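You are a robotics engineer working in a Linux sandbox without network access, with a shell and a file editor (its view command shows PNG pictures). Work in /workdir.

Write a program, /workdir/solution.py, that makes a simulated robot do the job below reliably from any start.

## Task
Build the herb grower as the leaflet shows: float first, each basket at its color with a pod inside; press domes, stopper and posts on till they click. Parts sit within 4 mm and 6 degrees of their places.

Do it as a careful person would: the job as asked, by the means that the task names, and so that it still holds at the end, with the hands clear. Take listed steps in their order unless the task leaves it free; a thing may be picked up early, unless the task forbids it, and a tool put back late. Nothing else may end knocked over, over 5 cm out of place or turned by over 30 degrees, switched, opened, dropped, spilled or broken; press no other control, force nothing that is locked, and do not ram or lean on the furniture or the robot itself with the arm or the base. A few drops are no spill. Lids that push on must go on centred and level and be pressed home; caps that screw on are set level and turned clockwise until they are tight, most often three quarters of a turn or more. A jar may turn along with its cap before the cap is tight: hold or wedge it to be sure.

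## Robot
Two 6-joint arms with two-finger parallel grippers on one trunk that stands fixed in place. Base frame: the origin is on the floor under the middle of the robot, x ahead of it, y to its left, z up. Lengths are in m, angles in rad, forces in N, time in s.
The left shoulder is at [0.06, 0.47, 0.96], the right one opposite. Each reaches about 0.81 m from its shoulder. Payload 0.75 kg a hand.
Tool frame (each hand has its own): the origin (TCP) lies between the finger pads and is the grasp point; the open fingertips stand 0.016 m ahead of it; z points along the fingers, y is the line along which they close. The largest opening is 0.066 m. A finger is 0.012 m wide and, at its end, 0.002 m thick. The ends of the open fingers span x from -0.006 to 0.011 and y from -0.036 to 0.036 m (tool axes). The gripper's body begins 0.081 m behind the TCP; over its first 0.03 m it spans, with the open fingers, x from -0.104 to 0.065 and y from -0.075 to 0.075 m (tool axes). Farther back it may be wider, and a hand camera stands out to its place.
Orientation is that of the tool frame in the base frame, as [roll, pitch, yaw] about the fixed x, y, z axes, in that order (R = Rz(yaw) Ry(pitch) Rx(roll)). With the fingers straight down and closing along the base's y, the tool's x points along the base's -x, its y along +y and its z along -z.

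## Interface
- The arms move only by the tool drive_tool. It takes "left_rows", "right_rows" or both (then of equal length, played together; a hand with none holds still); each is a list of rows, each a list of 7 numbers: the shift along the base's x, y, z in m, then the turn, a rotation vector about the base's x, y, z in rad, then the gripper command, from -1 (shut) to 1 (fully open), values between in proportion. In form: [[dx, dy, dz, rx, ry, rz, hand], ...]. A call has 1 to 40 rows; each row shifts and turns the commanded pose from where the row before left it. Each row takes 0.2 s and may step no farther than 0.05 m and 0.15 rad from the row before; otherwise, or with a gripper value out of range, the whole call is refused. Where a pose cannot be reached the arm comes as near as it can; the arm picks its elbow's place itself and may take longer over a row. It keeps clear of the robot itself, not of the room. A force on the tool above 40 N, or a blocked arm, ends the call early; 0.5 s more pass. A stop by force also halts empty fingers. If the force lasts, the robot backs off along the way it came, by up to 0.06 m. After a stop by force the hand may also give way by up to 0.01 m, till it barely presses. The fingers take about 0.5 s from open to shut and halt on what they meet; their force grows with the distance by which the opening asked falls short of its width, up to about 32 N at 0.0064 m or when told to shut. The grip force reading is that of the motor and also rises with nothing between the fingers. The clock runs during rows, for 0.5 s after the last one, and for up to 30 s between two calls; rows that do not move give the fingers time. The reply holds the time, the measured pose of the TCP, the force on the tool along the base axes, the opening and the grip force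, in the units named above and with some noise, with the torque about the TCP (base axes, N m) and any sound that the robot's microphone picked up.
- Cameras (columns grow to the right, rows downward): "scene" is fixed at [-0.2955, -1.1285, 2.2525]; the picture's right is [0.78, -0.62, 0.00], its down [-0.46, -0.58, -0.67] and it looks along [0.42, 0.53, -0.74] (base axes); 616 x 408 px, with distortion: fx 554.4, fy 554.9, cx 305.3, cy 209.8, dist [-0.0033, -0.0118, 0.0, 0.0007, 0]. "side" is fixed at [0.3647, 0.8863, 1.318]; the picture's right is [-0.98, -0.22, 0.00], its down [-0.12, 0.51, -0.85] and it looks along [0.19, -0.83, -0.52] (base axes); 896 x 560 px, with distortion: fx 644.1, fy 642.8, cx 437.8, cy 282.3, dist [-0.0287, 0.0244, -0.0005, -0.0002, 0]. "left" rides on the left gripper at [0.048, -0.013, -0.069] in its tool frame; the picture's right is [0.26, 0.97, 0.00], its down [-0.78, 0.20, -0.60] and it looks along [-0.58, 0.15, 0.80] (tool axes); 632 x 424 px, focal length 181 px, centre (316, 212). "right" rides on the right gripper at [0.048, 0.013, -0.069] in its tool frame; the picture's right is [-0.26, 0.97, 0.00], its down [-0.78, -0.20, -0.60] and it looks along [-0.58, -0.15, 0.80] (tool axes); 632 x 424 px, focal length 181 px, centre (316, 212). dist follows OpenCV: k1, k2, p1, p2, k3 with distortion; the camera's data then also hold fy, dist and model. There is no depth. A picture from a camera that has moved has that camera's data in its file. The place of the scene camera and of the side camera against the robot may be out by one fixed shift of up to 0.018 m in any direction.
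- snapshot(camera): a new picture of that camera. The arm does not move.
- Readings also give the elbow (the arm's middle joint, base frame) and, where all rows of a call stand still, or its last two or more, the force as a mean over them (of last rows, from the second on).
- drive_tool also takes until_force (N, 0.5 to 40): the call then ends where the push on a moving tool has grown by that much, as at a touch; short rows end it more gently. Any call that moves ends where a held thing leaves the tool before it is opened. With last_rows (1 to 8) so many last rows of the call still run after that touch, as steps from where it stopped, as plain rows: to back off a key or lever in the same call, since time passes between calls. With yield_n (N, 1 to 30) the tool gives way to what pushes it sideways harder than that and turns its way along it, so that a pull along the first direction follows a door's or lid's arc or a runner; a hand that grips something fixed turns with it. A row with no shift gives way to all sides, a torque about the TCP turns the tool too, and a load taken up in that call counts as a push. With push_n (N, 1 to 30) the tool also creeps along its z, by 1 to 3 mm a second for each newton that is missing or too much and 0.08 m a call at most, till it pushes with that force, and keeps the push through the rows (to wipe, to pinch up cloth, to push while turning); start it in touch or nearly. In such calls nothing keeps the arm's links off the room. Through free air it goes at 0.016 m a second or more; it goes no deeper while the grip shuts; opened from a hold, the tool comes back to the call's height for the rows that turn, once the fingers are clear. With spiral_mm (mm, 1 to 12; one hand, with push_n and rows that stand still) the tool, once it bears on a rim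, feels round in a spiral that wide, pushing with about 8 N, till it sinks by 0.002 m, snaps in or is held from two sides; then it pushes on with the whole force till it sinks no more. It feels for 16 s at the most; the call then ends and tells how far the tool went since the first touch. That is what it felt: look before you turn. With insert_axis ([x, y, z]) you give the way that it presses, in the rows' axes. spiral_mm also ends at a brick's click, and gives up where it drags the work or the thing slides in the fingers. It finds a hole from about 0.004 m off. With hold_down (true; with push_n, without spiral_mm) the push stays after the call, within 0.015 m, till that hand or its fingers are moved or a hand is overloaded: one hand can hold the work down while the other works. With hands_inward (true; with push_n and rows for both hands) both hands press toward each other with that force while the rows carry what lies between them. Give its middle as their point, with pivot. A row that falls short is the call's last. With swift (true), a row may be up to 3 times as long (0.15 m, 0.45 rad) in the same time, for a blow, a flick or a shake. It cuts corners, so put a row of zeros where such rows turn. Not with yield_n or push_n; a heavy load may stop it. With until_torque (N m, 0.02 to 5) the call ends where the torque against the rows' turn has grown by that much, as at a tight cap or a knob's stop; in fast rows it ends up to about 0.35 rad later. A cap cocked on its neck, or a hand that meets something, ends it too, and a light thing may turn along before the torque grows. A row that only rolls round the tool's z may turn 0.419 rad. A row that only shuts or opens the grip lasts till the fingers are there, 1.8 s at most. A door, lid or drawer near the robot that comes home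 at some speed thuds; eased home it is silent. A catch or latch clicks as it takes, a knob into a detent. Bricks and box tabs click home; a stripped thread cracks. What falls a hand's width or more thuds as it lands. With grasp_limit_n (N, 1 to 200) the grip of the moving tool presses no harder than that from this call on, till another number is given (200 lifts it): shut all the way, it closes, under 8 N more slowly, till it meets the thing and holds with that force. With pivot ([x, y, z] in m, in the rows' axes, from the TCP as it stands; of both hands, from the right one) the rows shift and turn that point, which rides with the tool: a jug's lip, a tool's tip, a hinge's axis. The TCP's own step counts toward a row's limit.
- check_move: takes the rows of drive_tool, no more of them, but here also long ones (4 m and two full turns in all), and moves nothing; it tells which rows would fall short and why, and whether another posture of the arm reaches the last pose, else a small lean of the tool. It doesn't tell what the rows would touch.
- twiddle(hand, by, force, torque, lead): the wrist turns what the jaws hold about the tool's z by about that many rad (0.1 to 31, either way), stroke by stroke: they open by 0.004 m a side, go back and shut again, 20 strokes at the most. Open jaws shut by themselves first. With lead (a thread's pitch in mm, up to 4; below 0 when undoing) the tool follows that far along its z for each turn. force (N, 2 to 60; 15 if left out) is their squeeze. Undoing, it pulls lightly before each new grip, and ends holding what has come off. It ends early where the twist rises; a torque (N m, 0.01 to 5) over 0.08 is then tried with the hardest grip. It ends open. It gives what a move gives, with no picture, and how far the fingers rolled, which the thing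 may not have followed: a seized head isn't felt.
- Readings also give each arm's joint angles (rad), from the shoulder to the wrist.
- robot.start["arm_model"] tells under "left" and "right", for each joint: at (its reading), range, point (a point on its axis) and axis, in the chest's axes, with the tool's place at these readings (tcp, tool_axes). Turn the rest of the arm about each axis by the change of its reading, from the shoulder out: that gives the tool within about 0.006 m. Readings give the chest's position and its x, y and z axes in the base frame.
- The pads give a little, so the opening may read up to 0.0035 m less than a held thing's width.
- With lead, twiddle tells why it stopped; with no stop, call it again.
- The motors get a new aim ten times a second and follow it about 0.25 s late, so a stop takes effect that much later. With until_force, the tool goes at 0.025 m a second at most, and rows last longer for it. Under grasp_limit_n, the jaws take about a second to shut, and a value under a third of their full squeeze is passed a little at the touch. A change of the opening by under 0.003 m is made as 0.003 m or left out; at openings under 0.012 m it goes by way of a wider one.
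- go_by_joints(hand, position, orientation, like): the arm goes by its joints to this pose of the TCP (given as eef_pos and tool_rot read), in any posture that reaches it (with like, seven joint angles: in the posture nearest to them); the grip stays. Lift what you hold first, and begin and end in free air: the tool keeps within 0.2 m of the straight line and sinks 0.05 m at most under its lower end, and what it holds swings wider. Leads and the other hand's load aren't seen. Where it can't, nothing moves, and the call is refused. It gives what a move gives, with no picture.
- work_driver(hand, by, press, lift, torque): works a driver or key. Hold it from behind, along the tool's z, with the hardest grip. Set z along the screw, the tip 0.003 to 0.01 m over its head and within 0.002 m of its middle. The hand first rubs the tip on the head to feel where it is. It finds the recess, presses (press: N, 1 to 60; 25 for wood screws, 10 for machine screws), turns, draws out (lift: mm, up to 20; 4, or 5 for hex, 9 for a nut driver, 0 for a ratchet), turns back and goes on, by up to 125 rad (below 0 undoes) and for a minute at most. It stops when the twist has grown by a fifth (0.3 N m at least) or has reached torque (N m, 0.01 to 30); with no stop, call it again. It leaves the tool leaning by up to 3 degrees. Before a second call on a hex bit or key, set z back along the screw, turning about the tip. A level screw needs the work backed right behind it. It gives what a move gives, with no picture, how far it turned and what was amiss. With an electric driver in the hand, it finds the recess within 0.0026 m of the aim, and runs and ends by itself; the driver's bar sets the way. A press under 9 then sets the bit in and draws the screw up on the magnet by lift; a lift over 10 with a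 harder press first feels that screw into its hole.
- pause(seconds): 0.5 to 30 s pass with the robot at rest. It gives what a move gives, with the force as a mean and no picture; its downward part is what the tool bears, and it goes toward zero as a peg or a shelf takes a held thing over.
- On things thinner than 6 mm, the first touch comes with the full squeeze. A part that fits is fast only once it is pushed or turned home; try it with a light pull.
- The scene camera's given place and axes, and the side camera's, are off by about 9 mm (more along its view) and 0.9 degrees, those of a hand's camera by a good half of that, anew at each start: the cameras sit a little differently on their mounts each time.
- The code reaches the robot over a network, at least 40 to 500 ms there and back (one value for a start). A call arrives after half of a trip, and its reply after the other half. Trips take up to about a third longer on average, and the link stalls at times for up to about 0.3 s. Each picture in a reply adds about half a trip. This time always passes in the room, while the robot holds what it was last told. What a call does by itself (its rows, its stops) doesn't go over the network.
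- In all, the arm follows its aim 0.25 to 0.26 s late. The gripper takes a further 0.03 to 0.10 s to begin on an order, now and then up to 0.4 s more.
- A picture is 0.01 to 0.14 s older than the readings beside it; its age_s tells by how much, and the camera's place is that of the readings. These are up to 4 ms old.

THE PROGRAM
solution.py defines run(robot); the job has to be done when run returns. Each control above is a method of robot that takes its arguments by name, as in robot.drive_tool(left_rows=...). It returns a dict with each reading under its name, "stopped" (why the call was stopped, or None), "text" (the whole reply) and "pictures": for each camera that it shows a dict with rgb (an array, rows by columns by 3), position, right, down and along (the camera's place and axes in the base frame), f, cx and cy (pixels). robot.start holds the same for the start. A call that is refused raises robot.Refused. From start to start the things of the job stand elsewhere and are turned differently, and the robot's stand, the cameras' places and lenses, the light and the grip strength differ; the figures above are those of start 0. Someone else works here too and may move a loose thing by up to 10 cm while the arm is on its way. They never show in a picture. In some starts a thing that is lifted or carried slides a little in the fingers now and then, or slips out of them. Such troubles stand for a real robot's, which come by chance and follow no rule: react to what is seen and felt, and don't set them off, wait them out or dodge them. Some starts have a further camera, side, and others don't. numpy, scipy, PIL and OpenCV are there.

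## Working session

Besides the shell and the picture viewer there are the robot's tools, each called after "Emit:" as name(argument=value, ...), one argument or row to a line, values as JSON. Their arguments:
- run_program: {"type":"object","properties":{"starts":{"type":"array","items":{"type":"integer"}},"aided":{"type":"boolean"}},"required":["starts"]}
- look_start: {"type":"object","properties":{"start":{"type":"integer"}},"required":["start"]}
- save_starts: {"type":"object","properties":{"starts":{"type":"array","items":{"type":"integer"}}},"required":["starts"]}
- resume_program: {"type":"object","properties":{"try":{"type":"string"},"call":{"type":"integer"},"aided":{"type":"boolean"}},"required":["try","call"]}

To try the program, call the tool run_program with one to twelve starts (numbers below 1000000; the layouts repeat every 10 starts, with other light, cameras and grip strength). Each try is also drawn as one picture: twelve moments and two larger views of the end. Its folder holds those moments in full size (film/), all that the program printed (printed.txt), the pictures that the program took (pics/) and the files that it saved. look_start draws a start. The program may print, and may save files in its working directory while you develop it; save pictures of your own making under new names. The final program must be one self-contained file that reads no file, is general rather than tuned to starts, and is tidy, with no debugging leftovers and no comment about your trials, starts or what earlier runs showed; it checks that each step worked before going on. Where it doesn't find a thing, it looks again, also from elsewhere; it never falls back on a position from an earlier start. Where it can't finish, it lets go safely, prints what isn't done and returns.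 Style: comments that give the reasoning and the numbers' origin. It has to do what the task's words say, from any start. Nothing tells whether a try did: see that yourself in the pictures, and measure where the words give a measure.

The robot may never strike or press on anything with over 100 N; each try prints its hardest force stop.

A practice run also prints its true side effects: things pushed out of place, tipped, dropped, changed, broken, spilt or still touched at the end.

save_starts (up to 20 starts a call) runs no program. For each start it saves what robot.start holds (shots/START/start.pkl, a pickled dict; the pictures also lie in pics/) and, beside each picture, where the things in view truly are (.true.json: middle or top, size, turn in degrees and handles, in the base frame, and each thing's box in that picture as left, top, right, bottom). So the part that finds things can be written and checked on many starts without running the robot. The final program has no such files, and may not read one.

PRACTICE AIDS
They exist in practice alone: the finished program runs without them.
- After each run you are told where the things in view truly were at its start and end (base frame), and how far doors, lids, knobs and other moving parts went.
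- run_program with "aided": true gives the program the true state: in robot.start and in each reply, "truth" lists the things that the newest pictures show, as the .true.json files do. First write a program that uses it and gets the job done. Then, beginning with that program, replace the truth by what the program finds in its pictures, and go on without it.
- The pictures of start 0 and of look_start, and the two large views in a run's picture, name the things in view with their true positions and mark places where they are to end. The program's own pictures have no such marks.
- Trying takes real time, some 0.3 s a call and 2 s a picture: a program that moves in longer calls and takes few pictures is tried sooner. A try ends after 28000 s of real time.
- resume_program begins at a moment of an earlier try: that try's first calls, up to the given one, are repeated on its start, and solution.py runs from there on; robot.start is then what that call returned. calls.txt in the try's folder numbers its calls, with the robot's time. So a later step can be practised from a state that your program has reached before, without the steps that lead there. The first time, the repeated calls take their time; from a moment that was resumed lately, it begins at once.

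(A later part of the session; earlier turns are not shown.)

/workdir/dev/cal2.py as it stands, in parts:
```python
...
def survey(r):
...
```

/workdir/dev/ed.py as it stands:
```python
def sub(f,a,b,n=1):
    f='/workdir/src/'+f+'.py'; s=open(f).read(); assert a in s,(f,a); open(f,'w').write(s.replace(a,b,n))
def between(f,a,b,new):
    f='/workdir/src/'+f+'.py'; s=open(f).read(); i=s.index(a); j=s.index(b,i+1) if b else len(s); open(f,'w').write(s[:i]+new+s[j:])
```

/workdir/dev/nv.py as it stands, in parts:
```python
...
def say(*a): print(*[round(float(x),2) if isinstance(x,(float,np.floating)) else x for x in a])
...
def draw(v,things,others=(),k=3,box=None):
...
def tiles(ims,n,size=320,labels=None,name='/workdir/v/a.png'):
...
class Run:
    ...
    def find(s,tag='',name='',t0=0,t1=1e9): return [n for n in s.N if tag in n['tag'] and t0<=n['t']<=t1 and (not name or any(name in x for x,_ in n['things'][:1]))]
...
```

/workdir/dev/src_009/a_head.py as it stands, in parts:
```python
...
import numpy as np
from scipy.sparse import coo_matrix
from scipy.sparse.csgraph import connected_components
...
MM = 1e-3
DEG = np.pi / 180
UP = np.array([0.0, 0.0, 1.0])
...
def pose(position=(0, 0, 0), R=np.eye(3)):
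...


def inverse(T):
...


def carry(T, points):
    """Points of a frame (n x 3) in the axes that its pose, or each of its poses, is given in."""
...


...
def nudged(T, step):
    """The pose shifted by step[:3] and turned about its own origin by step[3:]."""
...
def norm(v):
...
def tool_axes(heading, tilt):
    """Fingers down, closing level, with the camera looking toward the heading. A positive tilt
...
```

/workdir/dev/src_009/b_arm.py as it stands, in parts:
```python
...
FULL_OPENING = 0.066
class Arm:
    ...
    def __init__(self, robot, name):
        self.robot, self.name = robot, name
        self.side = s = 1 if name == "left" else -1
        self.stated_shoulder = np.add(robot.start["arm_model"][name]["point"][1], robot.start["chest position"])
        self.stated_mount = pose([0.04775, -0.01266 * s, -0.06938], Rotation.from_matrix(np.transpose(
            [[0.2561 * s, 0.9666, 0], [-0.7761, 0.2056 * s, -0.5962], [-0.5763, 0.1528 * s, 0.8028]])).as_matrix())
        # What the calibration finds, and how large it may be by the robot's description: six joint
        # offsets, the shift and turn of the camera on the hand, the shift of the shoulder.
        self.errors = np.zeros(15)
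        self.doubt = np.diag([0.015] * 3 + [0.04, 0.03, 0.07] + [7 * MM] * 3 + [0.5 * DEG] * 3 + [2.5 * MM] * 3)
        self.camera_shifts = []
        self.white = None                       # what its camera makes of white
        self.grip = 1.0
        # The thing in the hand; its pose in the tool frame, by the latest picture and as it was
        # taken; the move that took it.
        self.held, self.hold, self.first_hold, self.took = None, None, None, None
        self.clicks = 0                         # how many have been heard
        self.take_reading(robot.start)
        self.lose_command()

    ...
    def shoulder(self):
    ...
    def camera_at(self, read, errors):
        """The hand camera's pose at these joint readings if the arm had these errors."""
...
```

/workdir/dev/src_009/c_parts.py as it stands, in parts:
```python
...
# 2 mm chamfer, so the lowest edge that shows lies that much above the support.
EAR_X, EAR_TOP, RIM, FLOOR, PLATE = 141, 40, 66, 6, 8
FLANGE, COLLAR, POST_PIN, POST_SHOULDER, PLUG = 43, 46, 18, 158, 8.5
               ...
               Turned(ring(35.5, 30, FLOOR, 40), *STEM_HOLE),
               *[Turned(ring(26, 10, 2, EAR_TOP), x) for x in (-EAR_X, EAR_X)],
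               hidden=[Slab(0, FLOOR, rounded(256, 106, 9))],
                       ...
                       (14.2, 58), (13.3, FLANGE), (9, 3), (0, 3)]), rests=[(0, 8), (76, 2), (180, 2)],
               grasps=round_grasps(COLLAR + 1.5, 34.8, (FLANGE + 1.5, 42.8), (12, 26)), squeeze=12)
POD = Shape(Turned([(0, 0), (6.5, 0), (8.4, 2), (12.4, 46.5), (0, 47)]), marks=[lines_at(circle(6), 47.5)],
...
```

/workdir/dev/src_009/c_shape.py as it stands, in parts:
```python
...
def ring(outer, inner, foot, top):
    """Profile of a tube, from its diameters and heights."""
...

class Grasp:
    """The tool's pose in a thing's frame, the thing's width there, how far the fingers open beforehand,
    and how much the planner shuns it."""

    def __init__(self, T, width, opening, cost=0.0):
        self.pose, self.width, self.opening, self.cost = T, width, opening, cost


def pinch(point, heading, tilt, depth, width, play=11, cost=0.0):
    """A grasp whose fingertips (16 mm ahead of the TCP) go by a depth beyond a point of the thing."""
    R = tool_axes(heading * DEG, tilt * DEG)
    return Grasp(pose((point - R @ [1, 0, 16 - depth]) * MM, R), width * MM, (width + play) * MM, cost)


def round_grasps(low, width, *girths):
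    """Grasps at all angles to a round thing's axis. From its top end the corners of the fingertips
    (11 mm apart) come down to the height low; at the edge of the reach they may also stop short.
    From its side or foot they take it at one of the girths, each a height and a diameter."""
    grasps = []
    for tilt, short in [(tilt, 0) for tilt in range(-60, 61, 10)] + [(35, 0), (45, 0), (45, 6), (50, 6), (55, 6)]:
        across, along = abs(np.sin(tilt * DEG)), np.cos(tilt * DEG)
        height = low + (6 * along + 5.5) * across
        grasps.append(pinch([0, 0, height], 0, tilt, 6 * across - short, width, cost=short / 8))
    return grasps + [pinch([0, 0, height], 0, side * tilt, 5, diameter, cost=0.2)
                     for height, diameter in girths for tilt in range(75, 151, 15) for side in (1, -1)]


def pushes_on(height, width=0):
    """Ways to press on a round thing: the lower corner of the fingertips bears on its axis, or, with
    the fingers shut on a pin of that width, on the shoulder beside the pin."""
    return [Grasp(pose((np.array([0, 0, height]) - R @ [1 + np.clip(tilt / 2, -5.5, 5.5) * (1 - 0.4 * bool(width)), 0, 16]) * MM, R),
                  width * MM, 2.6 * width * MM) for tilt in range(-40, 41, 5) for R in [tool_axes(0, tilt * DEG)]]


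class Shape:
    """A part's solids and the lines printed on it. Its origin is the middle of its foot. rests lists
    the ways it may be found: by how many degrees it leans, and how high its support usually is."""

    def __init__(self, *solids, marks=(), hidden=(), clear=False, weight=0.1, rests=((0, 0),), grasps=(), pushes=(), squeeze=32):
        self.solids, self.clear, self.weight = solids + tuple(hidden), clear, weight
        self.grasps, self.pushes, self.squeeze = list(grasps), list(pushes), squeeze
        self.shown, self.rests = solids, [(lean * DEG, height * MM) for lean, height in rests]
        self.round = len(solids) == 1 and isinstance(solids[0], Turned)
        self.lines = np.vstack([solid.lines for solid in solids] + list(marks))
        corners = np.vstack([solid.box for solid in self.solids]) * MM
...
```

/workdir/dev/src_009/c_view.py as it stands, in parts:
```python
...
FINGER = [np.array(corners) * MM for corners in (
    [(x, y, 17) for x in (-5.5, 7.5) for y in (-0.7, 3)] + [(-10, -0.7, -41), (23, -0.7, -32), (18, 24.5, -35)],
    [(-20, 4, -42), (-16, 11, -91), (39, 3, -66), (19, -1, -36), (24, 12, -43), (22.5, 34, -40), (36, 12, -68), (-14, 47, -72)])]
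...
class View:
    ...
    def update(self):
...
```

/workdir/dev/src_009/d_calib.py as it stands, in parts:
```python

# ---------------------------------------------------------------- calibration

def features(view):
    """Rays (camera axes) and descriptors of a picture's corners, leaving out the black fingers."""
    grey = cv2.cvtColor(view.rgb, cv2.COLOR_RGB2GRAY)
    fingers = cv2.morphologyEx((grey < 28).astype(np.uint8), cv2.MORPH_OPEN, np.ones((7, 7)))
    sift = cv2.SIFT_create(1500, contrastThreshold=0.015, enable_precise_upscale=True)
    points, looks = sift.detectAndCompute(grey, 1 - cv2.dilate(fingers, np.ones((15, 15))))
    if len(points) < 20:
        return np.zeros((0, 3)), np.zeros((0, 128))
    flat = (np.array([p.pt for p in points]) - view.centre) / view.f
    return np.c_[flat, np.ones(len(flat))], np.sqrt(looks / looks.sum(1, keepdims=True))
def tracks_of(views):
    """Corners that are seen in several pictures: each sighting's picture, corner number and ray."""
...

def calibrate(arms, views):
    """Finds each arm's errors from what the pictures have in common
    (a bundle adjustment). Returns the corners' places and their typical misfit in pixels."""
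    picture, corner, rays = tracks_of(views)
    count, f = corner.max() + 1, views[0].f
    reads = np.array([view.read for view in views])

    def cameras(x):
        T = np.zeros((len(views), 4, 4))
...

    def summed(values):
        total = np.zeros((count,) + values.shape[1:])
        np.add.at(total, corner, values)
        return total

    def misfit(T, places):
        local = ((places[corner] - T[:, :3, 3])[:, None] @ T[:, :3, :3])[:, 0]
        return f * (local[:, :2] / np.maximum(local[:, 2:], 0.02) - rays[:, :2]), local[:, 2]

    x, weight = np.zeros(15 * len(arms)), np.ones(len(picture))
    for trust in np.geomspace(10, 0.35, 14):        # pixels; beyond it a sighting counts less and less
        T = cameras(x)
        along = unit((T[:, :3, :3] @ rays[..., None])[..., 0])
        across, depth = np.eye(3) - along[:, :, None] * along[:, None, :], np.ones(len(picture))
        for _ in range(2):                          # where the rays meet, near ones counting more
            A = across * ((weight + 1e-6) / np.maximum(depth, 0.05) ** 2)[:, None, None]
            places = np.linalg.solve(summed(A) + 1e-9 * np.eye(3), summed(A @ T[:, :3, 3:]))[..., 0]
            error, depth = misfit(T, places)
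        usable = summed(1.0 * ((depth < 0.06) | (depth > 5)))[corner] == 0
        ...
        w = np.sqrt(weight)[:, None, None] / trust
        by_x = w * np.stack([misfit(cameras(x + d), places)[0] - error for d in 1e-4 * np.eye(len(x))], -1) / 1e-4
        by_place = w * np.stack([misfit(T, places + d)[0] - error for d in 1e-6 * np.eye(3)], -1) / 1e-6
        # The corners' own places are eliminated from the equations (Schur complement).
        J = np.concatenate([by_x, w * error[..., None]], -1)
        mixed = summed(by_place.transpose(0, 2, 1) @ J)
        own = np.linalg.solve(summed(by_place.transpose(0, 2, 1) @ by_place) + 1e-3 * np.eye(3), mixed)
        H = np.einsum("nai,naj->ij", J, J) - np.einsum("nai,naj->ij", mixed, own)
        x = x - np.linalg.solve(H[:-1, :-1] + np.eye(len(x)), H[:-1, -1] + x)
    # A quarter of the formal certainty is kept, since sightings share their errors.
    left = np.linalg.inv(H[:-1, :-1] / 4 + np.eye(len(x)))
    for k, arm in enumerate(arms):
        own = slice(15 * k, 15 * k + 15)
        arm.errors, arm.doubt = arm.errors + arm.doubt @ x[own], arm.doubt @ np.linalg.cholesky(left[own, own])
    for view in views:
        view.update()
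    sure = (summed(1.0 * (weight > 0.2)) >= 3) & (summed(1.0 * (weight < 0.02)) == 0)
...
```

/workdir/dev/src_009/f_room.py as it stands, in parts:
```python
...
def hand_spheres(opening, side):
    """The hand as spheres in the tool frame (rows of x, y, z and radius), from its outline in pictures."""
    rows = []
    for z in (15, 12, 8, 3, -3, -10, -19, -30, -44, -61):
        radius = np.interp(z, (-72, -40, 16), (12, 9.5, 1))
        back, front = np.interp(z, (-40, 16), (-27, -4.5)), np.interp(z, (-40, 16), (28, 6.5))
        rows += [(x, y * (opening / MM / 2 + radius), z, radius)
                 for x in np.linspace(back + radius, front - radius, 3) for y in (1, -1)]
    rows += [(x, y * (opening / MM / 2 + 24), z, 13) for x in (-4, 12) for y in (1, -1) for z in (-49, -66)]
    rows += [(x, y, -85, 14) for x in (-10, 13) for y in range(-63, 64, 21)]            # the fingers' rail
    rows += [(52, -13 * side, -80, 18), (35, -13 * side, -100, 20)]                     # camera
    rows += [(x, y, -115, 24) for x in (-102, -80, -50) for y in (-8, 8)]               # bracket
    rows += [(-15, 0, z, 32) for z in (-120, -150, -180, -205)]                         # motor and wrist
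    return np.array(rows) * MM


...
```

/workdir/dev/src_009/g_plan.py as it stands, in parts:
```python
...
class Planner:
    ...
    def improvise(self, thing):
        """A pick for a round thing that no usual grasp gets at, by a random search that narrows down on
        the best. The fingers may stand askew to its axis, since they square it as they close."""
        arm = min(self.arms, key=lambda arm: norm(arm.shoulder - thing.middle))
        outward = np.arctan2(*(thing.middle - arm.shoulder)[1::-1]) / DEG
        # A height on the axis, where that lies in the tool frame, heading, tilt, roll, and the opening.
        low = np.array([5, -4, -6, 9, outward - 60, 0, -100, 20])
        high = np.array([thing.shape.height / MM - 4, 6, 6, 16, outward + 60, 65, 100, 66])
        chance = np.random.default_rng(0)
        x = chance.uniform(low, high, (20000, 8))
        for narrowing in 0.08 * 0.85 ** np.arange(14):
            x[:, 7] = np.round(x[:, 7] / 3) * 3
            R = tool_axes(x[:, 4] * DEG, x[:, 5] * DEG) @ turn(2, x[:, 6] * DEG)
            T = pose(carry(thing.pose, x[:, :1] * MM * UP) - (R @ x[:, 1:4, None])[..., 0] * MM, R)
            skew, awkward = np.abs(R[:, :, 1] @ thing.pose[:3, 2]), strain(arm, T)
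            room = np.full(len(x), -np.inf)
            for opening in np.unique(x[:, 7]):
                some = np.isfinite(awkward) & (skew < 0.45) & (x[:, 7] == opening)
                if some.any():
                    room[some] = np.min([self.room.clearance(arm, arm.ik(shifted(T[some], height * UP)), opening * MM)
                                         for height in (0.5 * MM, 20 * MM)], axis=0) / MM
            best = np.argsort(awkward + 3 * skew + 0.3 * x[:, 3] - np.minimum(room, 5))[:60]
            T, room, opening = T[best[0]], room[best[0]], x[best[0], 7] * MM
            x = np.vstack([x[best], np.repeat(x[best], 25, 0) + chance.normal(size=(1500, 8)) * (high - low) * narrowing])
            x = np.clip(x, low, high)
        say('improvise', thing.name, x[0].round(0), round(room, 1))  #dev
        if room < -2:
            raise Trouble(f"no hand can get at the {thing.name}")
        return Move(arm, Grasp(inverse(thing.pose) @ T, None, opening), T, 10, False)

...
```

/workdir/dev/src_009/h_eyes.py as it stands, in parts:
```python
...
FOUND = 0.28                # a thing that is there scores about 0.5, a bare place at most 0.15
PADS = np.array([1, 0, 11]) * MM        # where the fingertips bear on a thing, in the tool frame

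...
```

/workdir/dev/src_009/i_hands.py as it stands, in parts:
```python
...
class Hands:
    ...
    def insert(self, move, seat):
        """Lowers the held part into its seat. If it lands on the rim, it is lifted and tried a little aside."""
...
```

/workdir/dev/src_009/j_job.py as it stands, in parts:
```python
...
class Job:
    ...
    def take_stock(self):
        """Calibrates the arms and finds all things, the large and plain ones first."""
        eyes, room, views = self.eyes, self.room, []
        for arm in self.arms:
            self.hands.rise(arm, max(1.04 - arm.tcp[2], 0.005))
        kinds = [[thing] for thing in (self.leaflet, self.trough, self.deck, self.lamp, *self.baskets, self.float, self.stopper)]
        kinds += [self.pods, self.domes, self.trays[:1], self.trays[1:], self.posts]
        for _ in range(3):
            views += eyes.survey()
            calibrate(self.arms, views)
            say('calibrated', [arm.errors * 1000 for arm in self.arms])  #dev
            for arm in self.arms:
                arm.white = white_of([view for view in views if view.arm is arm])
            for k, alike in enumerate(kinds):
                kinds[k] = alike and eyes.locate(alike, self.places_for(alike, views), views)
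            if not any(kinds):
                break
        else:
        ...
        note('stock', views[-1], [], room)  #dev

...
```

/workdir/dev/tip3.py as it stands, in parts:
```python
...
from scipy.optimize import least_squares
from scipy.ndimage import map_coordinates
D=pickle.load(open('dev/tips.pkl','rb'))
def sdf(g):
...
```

```bash
cd /workdir; cat > /tmp/e.py <<'E'
import sys; sys.path.insert(0,'dev')
from ed import *
between('d_calib','def calibrate(arms, views):','    def summed(values):','''def finger_outline(views):
    """Signed distances (pixels) from the fingers' outline: they are what stays dark in all pictures."""
    grey = np.percentile([cv2.cvtColor(view.rgb, cv2.COLOR_RGB2GRAY) for view in views], 80, axis=0)
    _, patches, sizes, _ = cv2.connectedComponentsWithStats(np.uint8(grey > 0.4 * np.percentile(grey, 75)))
    around = np.uint8(patches == 1 + sizes[1:, cv2.CC_STAT_AREA].argmax())
    away = cv2.distanceTransform(around, cv2.DIST_L2, 5) - cv2.distanceTransform(1 - around, cv2.DIST_L2, 5)
    return cv2.GaussianBlur(away + 0.5 - around, (0, 0), 0.8)


def calibrate(arms, views):
    """Finds each arm's errors. The outline of the open fingers tells how the camera sits on the hand,
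    and what the pictures have in common tells the rest (a bundle adjustment)."""
    picture, corner, rays = tracks_of(views)
    count, f = corner.max() + 1, views[0].f
    reads = np.array([view.read for view in views])
    each = [[view for view in views if view.arm is arm] for arm in arms]
    outlines = [finger_outline(own) for own in each]
    blades = np.vstack([(BLADE + [0, FULL_OPENING / 2, 0]) * [1, side, 1] for side in (1, -1)])

    def cameras(x):
        T = np.zeros((len(views), 4, 4))
        for arm, errors in zip(arms, x.reshape(-1, 15) * ARM_ERRORS):
            mine = np.array([view.arm is arm for view in views])
            T[mine] = arm.camera_at(reads[mine], errors)
        return T[picture]

    def off_outline(x):
        misses = []
        for arm, (view, *_), outline, errors in zip(arms, each, outlines, x.reshape(-1, 15) * ARM_ERRORS):
            local = carry(inverse(nudged(arm.stated_mount, errors[6:12])), blades)
            pixels = view.centre + view.f * local[:, :2] / local[:, 2:]
            misses.append(map_coordinates(outline, pixels.T[::-1], order=1, mode="nearest"))
        return np.concatenate(misses)

    def summed(values):'''[:-len('    def summed(values):')])
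between('d_calib','    x, weight = np.zeros(15 * len(arms))','    for trust in','''    x, weight = np.zeros(15 * len(arms)), np.ones(len(picture))
''')
between('d_calib','        x = x - np.linalg.solve(H[:-1, :-1] + np.eye(len(x))',None,'''        miss = off_outline(x)
        J = np.c_[np.stack([off_outline(x + d) - miss for d in 0.02 * np.eye(len(x))], -1) / 0.02, miss]
        # Neighbouring sightings share their errors, so they count a quarter.
        H = H / 4 + J.T @ (J / (1 + (miss[:, None] / (3 * trust)) ** 2))
        x = x - np.linalg.solve(H[:-1, :-1] + np.eye(len(x)), H[:-1, -1] + x)
    global DOUBT; DOUBT = np.tile(ARM_ERRORS, len(arms))[:, None] * np.linalg.cholesky(np.linalg.inv(H[:-1, :-1] + np.eye(len(x))))  #dev
    say('calibrated', x.reshape(-1, 15) * ARM_ERRORS * 1000, np.median(norm(error[usable])), 'outline', miss.std(), np.bincount([views[k].arm is arms[1] for k in picture]))  #dev
    for arm, errors in zip(arms, x.reshape(-1, 15) * ARM_ERRORS):
        arm.errors = errors
    for view in views:
        view.update()
''')
sub('d_calib','''# ---------------------------------------------------------------- calibration

''','''# ---------------------------------------------------------------- calibration

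# How large an arm's errors may be by the robot's description: six joint offsets, the shift and turn
# of the camera on the hand, the shift of the shoulder.
ARM_ERRORS = np.array([0.015] * 3 + [0.04, 0.03, 0.07] + [6 * MM] * 3 + [0.4 * DEG] * 3 + [2.5 * MM] * 3)
# Points on the edges that outline a finger's end, as fitted to pictures: tool x, y beyond the pad, tool z.
BLADE = MM * np.vstack([np.linspace((-1.66, -0.12, 13.08), (-15, 3.52, -25), 8), np.linspace((0.46, -0.29, 15.11), (3.29, -0.26, 15.16), 3),
                        np.linspace((8.33, 2.5, 14.89), (13.01, 12.32, -8), 8)])


''')
sub('a_head','from scipy.sparse import coo_matrix','from scipy.ndimage import map_coordinates\nfrom scipy.sparse import coo_matrix')
between('b_arm','        # What the calibration finds, and how large','        self.camera_shifts','''        self.errors = np.zeros(15)              # what the calibration finds; see ARM_ERRORS
''')
sub('j_job',"            say('calibrated', [arm.errors * 1000 for arm in self.arms])  #dev\n","")
E
python /tmp/e.py; cat > dev/cal3.py <<'E'
from cal2 import *
import nv
for d in sys.argv[1:]:
    r=Run(d); V=survey(r); arms=list(r.arms.values()); nv.say=lambda *a:print(d,a[2].round(2),a[3],a[4].round(2),a[5])
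    calibrate(arms,V); S=np.sqrt((nv.DOUBT**2).sum(1)).reshape(2,15)*1e3
    for a,s in zip(arms,S): print('   ',a.name[0],a.errors[:12]*1e3,'sd',s[:9])
E
python dev/cal3.py 008_start30 009_start30 008_start35 009_start35 008_start36 009_start36 009_start38 009_start39
```

```text
008_start30 0.16 outline 0.21 [781 259]
    l [ -7.1  -4.7   3.3  12.7 -17.   71.   -0.9   2.8  -7.9   3.5  -1.4  -2.3] sd [4.6 3.5 2.5 0.9 3.2 3.9 0.2 0.3 0.4]
    r [  3.5  -2.9  -2.9   3.  -20.6  -8.9   2.3  -4.7  -5.9  -9.7  -6.5   1.4] sd [4.5 5.8 6.5 2.  5.1 4.8 0.2 0.4 0.4]
009_start30 0.15 outline 0.22 [777 167]
    l [ -7.4  -3.4   3.4  12.6 -18.1  70.   -1.    2.8  -7.8   3.2  -1.4  -2.6] sd [5.5 3.3 2.4 0.7 2.9 3.7 0.2 0.3 0.4]
    r [  3.   -2.1  -0.2   2.1 -22.7  -8.6   2.3  -4.7  -5.9  -9.7  -6.4   1.6] sd [ 5.4  8.5 10.3  3.7  7.2  6.2  0.3  0.4  0.5]
008_start35 0.16 outline 0.19 [500 399]
    l [ 10.    6.5  -0.3 -36.9 -21.   64.1  -8.1  -0.4   6.5  -8.3  12.   -0.5] sd [4.8 3.4 3.  1.  3.6 3.3 0.2 0.2 0.3]
    r [ 0.3  6.1 -4.1 -9.2  8.  42.7 -0.6 -5.3  8.9 -5.6 -1.2  4.9] sd [4.9 4.7 5.6 0.9 4.  4.2 0.1 0.3 0.3]
009_start35 0.16 outline 0.18 [446 350]
    l [ 12.2   7.4  -0.3 -36.6 -20.7  64.3  -8.1  -0.4   6.6  -9.2  11.8  -1. ] sd [4.7 4.2 3.5 1.2 3.8 3.4 0.2 0.2 0.3]
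    r [ 3.6  6.3 -1.2 -9.9  4.8 46.4 -0.7 -5.2  8.7 -4.5  0.4  5.7] sd [4.7 5.3 5.9 1.  4.5 3.9 0.2 0.3 0.3]
008_start36 0.14 outline 0.18 [503 250]
    l [  0.7   3.6   3.7 -13.1  39.7  52.9   4.   -1.    0.7   4.4 -10.7  -3.8] sd [5.7 3.6 3.4 1.1 4.1 4.3 0.2 0.4 0.4]
    r [ 1.6  5.7 -6.7  9.2 37.9 28.7 -0.9  0.2  1.7 -1.1 -3.1  2.7] sd [4.9 7.3 7.5 2.1 5.2 4.9 0.2 0.3 0.4]
009_start36 0.15 outline 0.19 [592 300]
    l [ -1.2   1.7   2.6 -13.5  42.3  53.7   3.9  -1.    0.7   4.1  -9.6  -3.4] sd [4.7 3.2 3.1 0.8 3.1 4.1 0.2 0.3 0.4]
    r [ 2.4  6.3 -7.9 10.  38.8 28.9 -0.9  0.2  1.7 -0.6 -3.1  2.9] sd [4.4 6.6 6.4 1.9 5.4 4.5 0.2 0.3 0.4]
009_start38 0.13 outline 0.2 [380 406]
    l [  4.9   4.6  -1.4 -12.4  -3.5 -18.2  -8.6   2.7   1.2  -3.6   3.1  -1.1] sd [5.1 3.7 3.6 0.9 4.2 3.7 0.2 0.3 0.4]
    r [ 10.9   2.7   2.  -28.2 -12.7 -25.8   1.5   3.    1.8  -3.6  10.6  -1.1] sd [4.2 4.7 6.4 2.  4.5 4.4 0.2 0.3 0.4]
009_start39 0.16 outline 0.23 [1157  476]
    l [ 35.5   4.7  -1.9 -98.4 -37.9  17.6  -1.9  -0.2   0.7  -6.1   6.    2.2] sd [3.9 2.5 2.1 0.6 2.5 3.5 0.2 0.3 0.4]
    r [  5.6   5.7  -3.5 -25.2   1.1  21.1  -1.4  -1.4  -0.7  -4.4   5.    1.9] sd [4.2 5.4 5.9 1.  3.7 4.  0.2 0.3 0.4]
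```

```bash
cd /workdir; cat > dev/cal4.py <<'E'
from cal2 import *
import nv,pickle
E={}
for d in [f'009_start3{k}' for k in range(10)]+[f'007_start2{k}' for k in range(10)]:
    r=Run(d); V=survey(r); arms=list(r.arms.values()); nv.say=lambda *a:0
    calibrate(arms,V); E[d]=np.array([a.errors for a in arms])
pickle.dump(E,open('dev/cal.pkl','wb'))
X=np.array(list(E.values()))*1e3
for k in (0,1): print('mean',X[:,k].mean(0),'\n sd',X[:,k].std(0),'\n max',np.abs(X[:,k]).max(0))
E
python dev/cal4.py
```

```text
mean [  5.9  -0.2   0.7 -18.5 -12.1  36.9  -2.1   0.3   2.   -0.4  -1.2  -2.2  -0.2  -0.1   0. ] 
 sd [11.9  4.   3.5 35.  23.3 24.4  4.8  2.5  4.4  5.3  6.4  3.6  0.5  0.3  0.4] 
 max [35.5  8.1  8.7 99.  45.  71.3  9.7  5.2 10.3 11.4 11.8  9.   0.9  1.1  0.8]
mean [ 0.5  0.9 -2.5  0.3 -1.8 13.7  0.1  0.4 -0.  -1.7  0.4  0.8  0.2  0.1 -0. ] 
 sd [11.1  4.1  4.4 31.1 16.3 36.5  3.9  3.1  5.3  4.8  5.   3.8  0.5  0.3  0.4] 
 max [22.1  7.3 12.1 58.1 38.8 94.1  8.1  7.1  8.7 11.4 10.6  9.6  0.9  1.1  0.8]
```

```bash
cd /workdir; cat > /tmp/e.py <<'E'
import sys; sys.path.insert(0,'dev')
from ed import *
sub('d_calib',"np.array([0.015] * 3 + [0.04, 0.03, 0.07] + [6 * MM] * 3 + [0.4 * DEG] * 3 + [2.5 * MM] * 3)","np.array([0.015, 0.007, 0.007, 0.04, 0.03, 0.05] + [5 * MM] * 3 + [0.4 * DEG] * 3 + [1.2 * MM] * 3)")
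E
python /tmp/e.py; cat > dev/tip4.py <<'E'
from cal2 import *
import nv
nv.say=lambda *a:0
nv.FINGER[0]=np.array([(x, y, 16.8) for x in (-1.7, 9) for y in (-1, 2.7)] + [(-21, 3.5, -38), (23, 2, -32), (19, 24.5, -35)])*MM
ims=[]
for d in ['009_start30','009_start35']:
    r=Run(d); V=survey(r); arms=list(r.arms.values()); calibrate(arms,V)
    ims+=[draw(V[3],[])[350:,300:1700],draw(V[14],[])[350:,200:1600]]
n=r.find('held','pod')[0]; ims.append(draw(r.view(n['k']),[])[350:,200:1600])
n=r.find('held','float')[0]; ims.append(draw(r.view(n['k']),[])[350:,200:1600])
tiles(ims,2,800)
E
python dev/tip4.py
```

```text
(no output)
```

View /workdir/v/a.png

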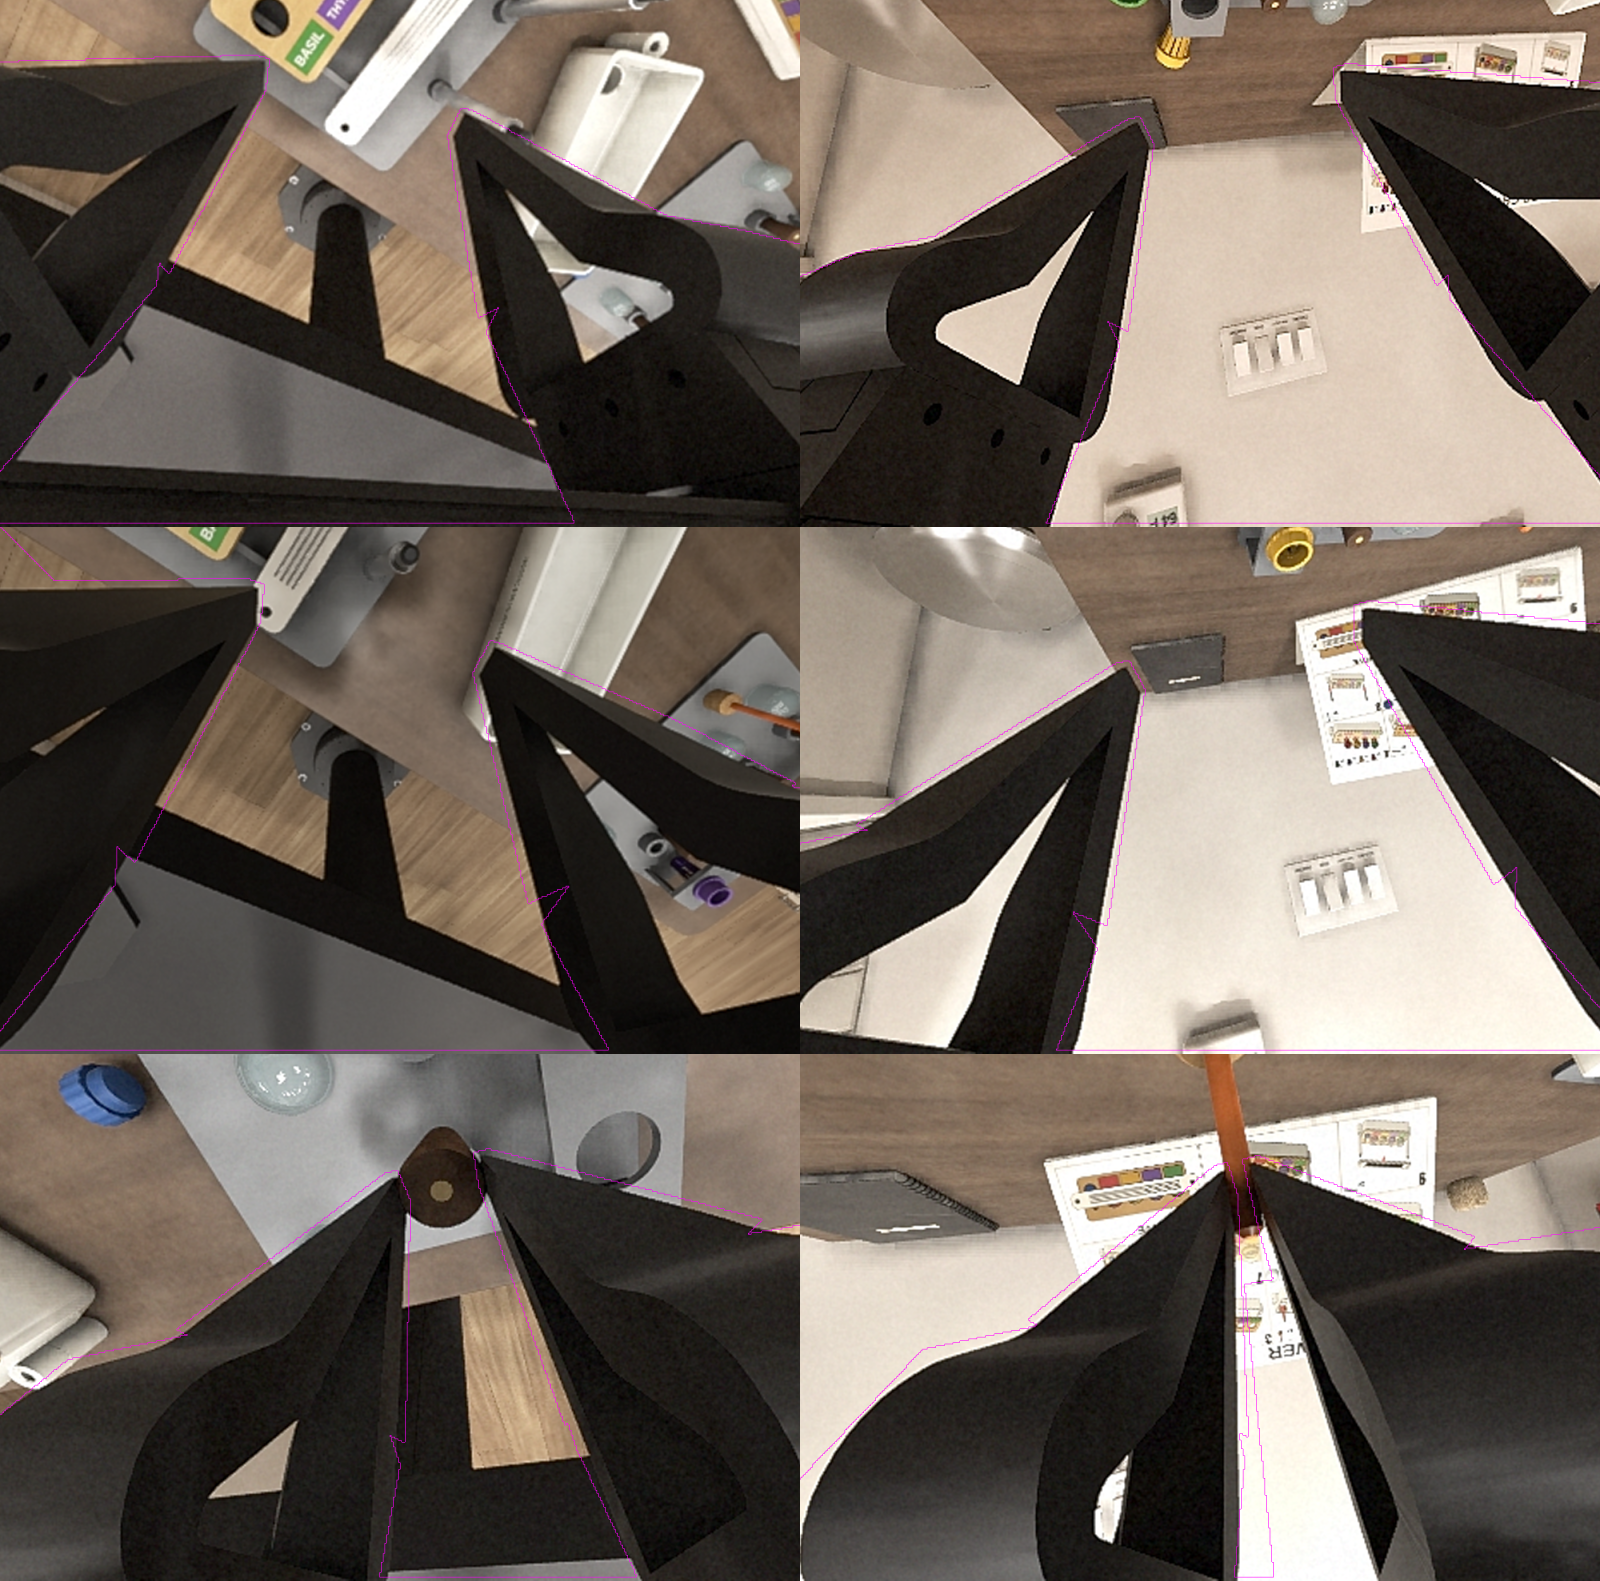

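```bash
cd /workdir; cat > /tmp/e.py <<'E'
import sys; sys.path.insert(0,'dev')
from ed import *
sub('c_view',"[(x, y, 17) for x in (-5.5, 7.5) for y in (-0.7, 3)] + [(-10, -0.7, -41), (23, -0.7, -32), (18, 24.5, -35)]","[(x, y, 16.8) for x in (-1.7, 9) for y in (-1, 2.7)] + [(-22, 3.5, -42), (23, 2, -32), (19, 24.5, -35)]")
sub('f_room',"back, front = np.interp(z, (-40, 16), (-27, -4.5)), np.interp(z, (-40, 16), (28, 6.5))","back, front = np.interp(z, (-40, 16), (-23, -1.5)), np.interp(z, (-40, 16), (28, 6.5))")
sub('c_shape','''class Grasp:
''','''# A fingertip, from its outline in pictures (mm): its middle in the tool frame, and half its width.
TIP, TIP_REACH = np.array([2.4, 0, 16]), 3.4


class Grasp:
''')
sub('c_shape','''"""A grasp whose fingertips (16 mm ahead of the TCP) go by a depth beyond a point of the thing."""''','''"""A grasp whose fingertips go by a depth beyond a point of the thing."""''')
sub('c_shape',"R @ [1, 0, 16 - depth]","R @ (TIP - depth * UP)")
sub('c_shape','''    (11 mm apart) come down to the height low; at''','''    come down to the height low; at''')
sub('c_shape',"(6 * along + 5.5) * across","(6 * along + TIP_REACH) * across")
between('c_shape','    return [Grasp(pose((np.array([0, 0, height]) - R @','\n\nclass Shape','''    return [Grasp(pose((height * UP - R @ (TIP + [np.clip(tilt / 3, -TIP_REACH, TIP_REACH), 0, 0])) * MM, R), width * MM, 3 * width * MM)
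            for tilt in range(-40, 41, 5) for R in [tool_axes(0, tilt * DEG)]]
''')
sub('h_eyes',"PADS = np.array([1, 0, 11]) * MM        # where","PADS = (TIP - 5 * UP) * MM  # where")
sub('g_plan',"low = np.array([5, -4, -6, 9,","low = np.array([5, -1, -6, 9,")
sub('c_parts',"141, 40, 66, 6, 8","141, 50, 66, 6, 8")
sub('c_parts',"ring(26, 10, 2, EAR_TOP)","ring(26.4, 10, 2, EAR_TOP)")
sub('c_parts',"round_grasps(COLLAR + 1.5,","round_grasps(COLLAR + 2.5,")
E
python /tmp/e.py; for s in 35 37 38; do echo == $s; awk '/===== post/{f=1} /===== lamp/{f=0} f' runs/009_start$s/out.txt | grep -E "=====|press|short|snap|pushed|TROUBLE|confirm post|pick |above|in hand|\] push" | cut -c1-150 | head -48; done
```

```text
== 35
1824 ===== post
1831 confirm post 0.86 0.3 [ 0.7  0.4 -0.1] [ 0.   0.  -0.2]
1831 pick post left 1.7
1837 confirm post 0.85 0.3 [-0.1 -0.6  0.1] [ 0.   0.  -0.1]
1846 in hand post 0 0.73 0.3 first 0.73 0.3 [-0.3 -0.2  0.1] [ 0.1  0.5 -0. ] w 13.2
1858 in hand post 0 0.76 0.3 first 0.76 0.3 [-0.3 -0.2  0.1] [-0.3 -1.1  0.1] w 13.2
1864 above (0, 0) [  1.9   1.3  27.8  -3.6 -13.5   2.3] tilt 18.91
1866 short 27.84
1869 in hand post 0 0.83 0.3 first 0.83 0.3 [ 0.4 -0.1  0.3] [-0.3 -0.2  0.1] w 13.2
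1876 above (0, 0) [ 2.3 10.5 22.6  6.1  1.9  8.3] tilt 19.81
1880 press 4.5 [ 0.8 -0.4  0.   2.1 -4.  -8. ] [14.2, -2.6, 13.7] 13.4
1882 press 9.0 [-1.8  0.4  0.1  5.4  1.4 -6.7] [14.5, -1.9, 8.6] 13.4
1883 press 13.5 [-1.5  0.3  0.   4.8 -0.5 -6.7] [-12.1, 4.7, 20.4] 13.4
1885 short 10.72
1888 in hand post 8 0.87 0.3 first 0.53 0.3 [1.5 0.1 5. ] [-1.3  6.1  0.6] w 13.2
1895 above (1.5, 0) [-1.4 -4.3 24.3  1.4  4.3 -7.9] tilt 26.13
1897 short 21.4
1900 in hand post 0 0.8 0.3 first 0.8 0.3 [0.3 0.1 0.3] [ 0.5  3.  -0.3] w 13.2
1905 above (-1.5, 0) [-0.1 -2.6 25.  -0.9 -0.8 -0.4] tilt 29.13
1907 short 20.58
1910 in hand post 0 0.7 0.3 first 0.7 0.3 [-0.2  0.   0. ] [ 0.7  0.8 -0.3] w 13.2
1916 above (0, 1.5) [-0.  -1.1 24.  -1.  -1.7  0.9] tilt 26.92
1918 short 20.14
1921 in hand post 1 0.87 0.3 first 0.59 0.3 [0.  0.  0.2] [ 1.1  5.2 -0.6] w 13.2
1924 above (0, -1.5) [ 0.2 -0.2 24.1  1.7  5.1  0.3] tilt 31.26
1926 short 15.54
1929 in hand post 0 0.82 0.3 first 0.82 0.3 [-0.1  0.   0.1] [-0.6  0.4  0.4] w 13.2
1935 above (0, 0) [ 0.4 -1.4 25.7 -4.4 -5.9 -2.5] tilt 31.66
1937 short 20.13
1941 in hand post 7 0.82 0.3 first 0.62 0.3 [2.  0.1 3.7] [-0.4  1.6  0.2] w 13.2
1947 above (2.8, 0) [-0.3 -0.  22.4 -1.7  6.4 -0. ] tilt 32.85
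1948 short 15.83
1952 in hand post 0 0.87 0.3 first 0.87 0.3 [-0.2 -0.1  0.1] [ 0.1  1.4 -0. ] w 13.2
1955 above (-2.8, 0) [ 0.6  0.  24.1  2.8 -4.1  3.1] tilt 34.23
1957 short 15.79
1963 in hand post 0 0.78 0.3 first 0.78 0.3 [-0.2 -0.   0.1] [-0.   1.5 -0. ] w 13.2
1971 above (1.4, 1.4) [ 0.  -0.6 24.2  1.6 -1.   0.1] tilt 34.36
1976 press 4.5 [-2.2  1.  -4.1  4.1  7.1 -0.7] [2.8, -2.0, 7.8] 13.2
1977 press 9.0 [-2.4  1.3 -6.4  7.6 12.6 -1.8] [-8.7, 2.1, 13.0] 13.2
1979    ! 934 heard: snap
1979 press 13.5 [ -4.    1.8 -11.1  16.5  23.4  -4.5] [1.3, -0.6, 21.4] 13.2
1981 short -0.84
1986 ===== post
1994 pick post left 1.02
2001 confirm post 0.78 0.3 [ 0.7 -0.2  0. ] [0.  0.  0.1]
2010 in hand post 0 0.74 0.3 first 0.74 0.3 [ 0.4 -0.   0.2] [ 0.3 -0.2  0.1] w 13.2
2018 in hand post 0 0.74 0.3 first 0.74 0.3 [ 0.5 -0.   0.3] [ 0.1 -0.3  0. ] w 13.2
2024 above (0, 0) [ 3.3  1.8 28.1 -5.9 -9.3  2.8] tilt 10.45
== 37
2271 ===== post
2279 confirm post 0.87 0.3 [-1.  -0.   1.2] [ 0.   0.  -0.5]
2279 pick post left 0.8
2288 confirm post 0.72 0.3 [ 0.6 -0.6  0. ] [ 0.  0. -0.]
2299 in hand post 0 0.75 0.3 first 0.75 0.3 [ 0.4  0.2 -0. ] [-0.5 -0.1  0. ] w 13.3
2310 in hand post 0 0.76 0.3 first 0.76 0.3 [ 0.1 -0.   0.1] [-0.5 -0.3  0. ] w 13.3
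2317 above (0, 0) [ 2.6  1.7 26.5 -1.5 -8.6  1.7] tilt 0.5
2319 short 24.86
2323 in hand post 0 0.59 0.3 first 0.59 0.3 [1.  0.3 0.4] [0.3 3.7 0. ] w 13.3
2326 above (0, 0) [ 0.5 -0.3 24.3  1.8 -3.2  2.5] tilt 3.96
2327 short 22.68
2331 in hand post 0 0.58 0.3 first 0.58 0.3 [ 0.9  0.5 -0.1] [-1.9 -0.9  0. ] w 13.3
2340 above (1.5, 0) [-1.3 -0.7 22.9  2.8  2.5 -0.6] tilt 1.97
2346 press 4.5 [ 1.3  0.2 -0.5 -1.5 -6.3 -3.8] [2.1, -0.5, 13.6] 13.3
2348 press 9.0 [ 2.3  0.5 -0.9 -2.  -7.   0.3] [0.8, 0.7, 18.3] 13.3
2349 press 13.5 [  3.    1.1  -1.4   0.6 -10.8   2.8] [2.1, 1.1, 20.7] 13.3
2351 short 4.65
2358 confirm post 0.47 0.3 [-2.4  0.5 -1.4] [1.2 5.7 0.2]
2358   [246] push
2369 pushed post False [-1.9  0.3 -7.7  5.3  7.7 -3. ]
2373 TROUBLE the post does not click
2381 pick post left 0.83
2386 confirm post 0.52 0.3 [-0.6 -2.2  0.1] [-1.   1.7  0.2]
2398 TROUBLE the fingers did not close well on the post
2514 TROUBLE the post is nowhere to be seen
2637 TROUBLE the post is nowhere to be seen
2763 TROUBLE the post is nowhere to be seen
2776 pick post left 0.88
2784 confirm post 0.44 0.3 [ 0.7 -0.9 -0.1] [-1.4  0.1  0.3]
2797 TROUBLE the fingers did not close well on the post
== 38
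2392 ===== post
2400 confirm post 0.87 0.3 [-0.5  0.1  0.6] [ 0.   0.  -0.2]
2400 pick post left 3.48
2407 confirm post 0.93 0.3 [ 1.1  0.3 -0.1] [0.  0.  0.1]
2414 in hand post 0 0.84 0.3 first 0.84 0.3 [-0.4 -0.4  0.2] [-0.8 -0.6  0.6] w 13.5
2424 in hand post 0 0.84 0.3 first 0.84 0.3 [ 0.5 -0.4  0.5] [-0.6 -0.6  0.5] w 13.5
2429 above (0, 0) [ 1.8 -0.4 26.1 -0.6 -7.3  0.3] tilt 34.66
2431 short 26.1
2434 in hand post 0 0.71 0.3 first 0.71 0.3 [-0.2 -0.2  0.2] [ 0.3  1.5 -0.2] w 13.5
2439 above (0, 0) [-0.3  1.2 24.8  2.8  0.9 -5. ] tilt 36.74
2441 short 16.07
2446 in hand post 0 0.78 0.3 first 0.78 0.3 [ 0.2 -0.3  0.4] [-0.3  1.5  0.3] w 13.5
2452 above (1.5, 0) [ 0.3 -1.2 23.6 -0.9 -4.6  4.6] tilt 36.72
2453 short 19.29
2458 in hand post 10 0.86 0.3 first 0.65 0.3 [ 1.9 -0.1  4.5] [-0.7  4.7  0.5] w 13.5
2466 above (-1.5, 0) [ 1.4 -0.2 26.6 -2.1 -8.4  1.3] tilt 39.97
2467 short 21.15
2471 in hand post 10 0.87 0.3 first 0.66 0.3 [ 1.8 -0.1  4.3] [ 0.4  1.6 -0.2] w 13.5
2479 above (0, 1.5) [ 1.4  0.6 27.8 -0.7 -3.7  4.1] tilt 41.58
2483 press 4.5 [-0.7 -0.6 -3.8 14.  -0.2 -7.6] [-0.7, 1.4, 10.2] 13.5
2485    ! 1188 heard: snap
2485 press 9.0 [ -2.8   1.6 -10.5  38.7  11.1 -15.6] [-1.4, 0.2, 15.3] 13.5
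2486 short 0.05
2492 ===== post
2498 pick post left 0.8
2504 confirm post 0.86 0.3 [0.2 1.3 0.1] [ 0.  0. -0.]
2512 in hand post 0 0.79 0.3 first 0.79 0.3 [ 0.2 -0.1  0.2] [-0.4  0.4  0. ] w 13.5
2519 in hand post 0 0.81 0.3 first 0.81 0.3 [0.5 0.  0.2] [-0.1  0.1 -0. ] w 13.5
2525 above (0, 0) [ 0.8  0.2 25.7 -2.8 -4.1  2.3] tilt 0.14
2526 short 24.18
2529 in hand post 9 0.8 0.3 first 0.35 0.3 [-1.1 -0.3  3.7] [ 0.8 -9.7  0.1] w 13.5
2535 above (0, 0) [-0.4 -1.  23.7  2.  -0.3  2.3] tilt 9.9
2539 press 4.5 [ 0.1  0.2 -0.6 -0.5 -0.5 -2.4] [2.3, -2.6, 15.9] 13.5
2540    ! 1222 heard: snap
2540 press 9.0 [-1.2  1.2 -4.4 -2.1 13.7  5.5] [3.8, -1.9, 16.1] 13.5
2542 short 5.24
```

```bash
cd /workdir; cat > dev/ih.py <<'E'
import sys,re,glob,numpy as np
F={}
for f in sorted(glob.glob(f'runs/{sys.argv[1]}_*/out.txt')):
    prev=''
    for l in open(f):
        m=re.match(r'(\d+) in hand (\D+) (\d+) ([\d.]+) ([\d.]+) first ([\d.]+) ([\d.]+) (.*) w',l)
        if m:
            k=m[2].split()[-1]; F.setdefault(k,[]).append((float(m[6]),float(m[7])))
            if int(m[3]) and len(sys.argv)>2 and k not in('post','deck','bar'): print(f[-10:-8],m[1],k,m[3],'alt',m[4],m[5],'first',m[6],m[7],m[8],prev)
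            prev=''
        elif ' short ' in l: prev='after touch'
for k,v in F.items(): print(k,len(v),np.percentile(v,[5,25,50,75],axis=0).T.round(2).tolist())
E
python dev/ih.py 009 v | cut -c1-130
```

```text
30 824 basket 4 alt 0.78 0.61 first 0.7 0.52 [0.2 0.  0.5] [ -1.7 -20.9  -0.5] after touch
30 952 basket 13 alt 0.72 0.77 first 0.68 0.62 [-0.2  0.3  4.6] [ -2.2 -36.5  -0.7] after touch
30 1092 basket 16 alt 0.8 0.62 first 0.7 0.53 [-2.   0.3  9.6] [ -0.6 -10.1  -0.2] after touch
30 1758 pod 5 alt 0.68 0.63 first 0.51 0.61 [-2.7 -0.1 -0.4] [-0.4 35.5 -0.2] after touch
31 787 basket 18 alt 0.72 0.46 first 0.62 0.3 [-4.7  0.2  9.1] [ -0.7 -21.5  -0.6] 
32 1237 basket 5 alt 0.66 0.33 first 0.55 0.27 [0.6 0.2 0.3] [ 2.9 43.5 -1.8] 
33 1052 basket 1 alt 0.76 0.65 first 0.61 0.56 [-1.1  0.2  0.5] [ 0.9 10.6  0.2] after touch
35 391 basket 4 alt 0.74 0.71 first 0.67 0.57 [ 0.3 -0.2 -1.2] [  1.2 -24.5   0.5] after touch
35 450 basket 7 alt 0.71 0.66 first 0.56 0.66 [-3.7 -0.1  6.9] [-0.8  0.3 -0.3] 
35 515 basket 4 alt 0.77 0.79 first 0.64 0.67 [ 0.6 -0.1 -4.3] [  1.3 -22.5   0.4] 
35 870 pod 14 alt 0.88 0.6 first 0.75 0.47 [-2.9 -0.3  4.9] [ 0. -1. -0.] after touch
35 1281 pod 7 alt 0.82 0.61 first 0.77 0.48 [0.  0.6 2.3] [-2.5 -0.7  0.1] 
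35 1805 stopper 8 alt 0.8 0.91 first 0.6 0.85 [-0.7  0.5  1.7] [-0.1  0.5  0.1] 
37 186 float 4 alt 0.87 0.79 first 0.77 0.69 [ 1.   0.5 -3.4] [  0.  -12.8   0.2] 
37 244 float 2 alt 0.62 0.29 first 0.52 0.14 [ 0.2  0.2 -0.1] [  0.1 -10.9   0.3] 
37 1206 pod 7 alt 0.82 0.68 first 0.66 0.61 [-1.1 -0.   1.9] [ 0.4 -1.6  0. ] after touch
37 1342 pod 7 alt 0.82 0.69 first 0.54 0.67 [-0.8 -0.6  0.9] [ 2.3 -1.4 -0. ] after touch
37 1465 pod 7 alt 0.85 0.71 first 0.72 0.58 [-1.  -0.1  1.4] [ 0.3 -1.2 -0. ] after touch
37 2053 dome 4 alt 0.71 0.19 first 0.68 0.12 [0.6 0.2 0.8] [-0.1 -6.5 -0.1] 
38 161 float 1 alt 0.45 0.14 first 0.0 0.0 [ 0.2 -0.1  0.7] [0.4 3.2 0.2] 
38 176 float 1 alt 0.41 0.14 first 0.0 0.0 [ 0.3 -0.1  0.6] [0.2 3.3 0.1] 
38 1645 dome 9 alt 0.77 0.14 first 0.76 0.04 [0.2 0.2 3.4] [-1.  -5.5 -0.1] 
float 26 [[0.13, 0.74, 0.86, 0.9], [0.04, 0.29, 0.44, 0.59]]
deck 88 [[0.53, 0.84, 0.93, 0.94], [0.17, 0.29, 0.36, 0.45]]
basket 111 [[0.62, 0.75, 0.83, 0.87], [0.46, 0.56, 0.64, 0.71]]
pod 76 [[0.63, 0.74, 0.81, 0.84], [0.43, 0.51, 0.61, 0.68]]
dome 45 [[0.54, 0.62, 0.68, 0.73], [0.09, 0.26, 0.44, 0.55]]
stopper 8 [[0.66, 0.78, 0.8, 0.83], [0.56, 0.8, 0.86, 0.87]]
post 27 [[0.45, 0.64, 0.74, 0.8], [0.3, 0.3, 0.3, 0.3]]
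bar 40 [[0.26, 0.36, 0.81, 0.9], [0.22, 0.25, 0.29, 0.32]]
```

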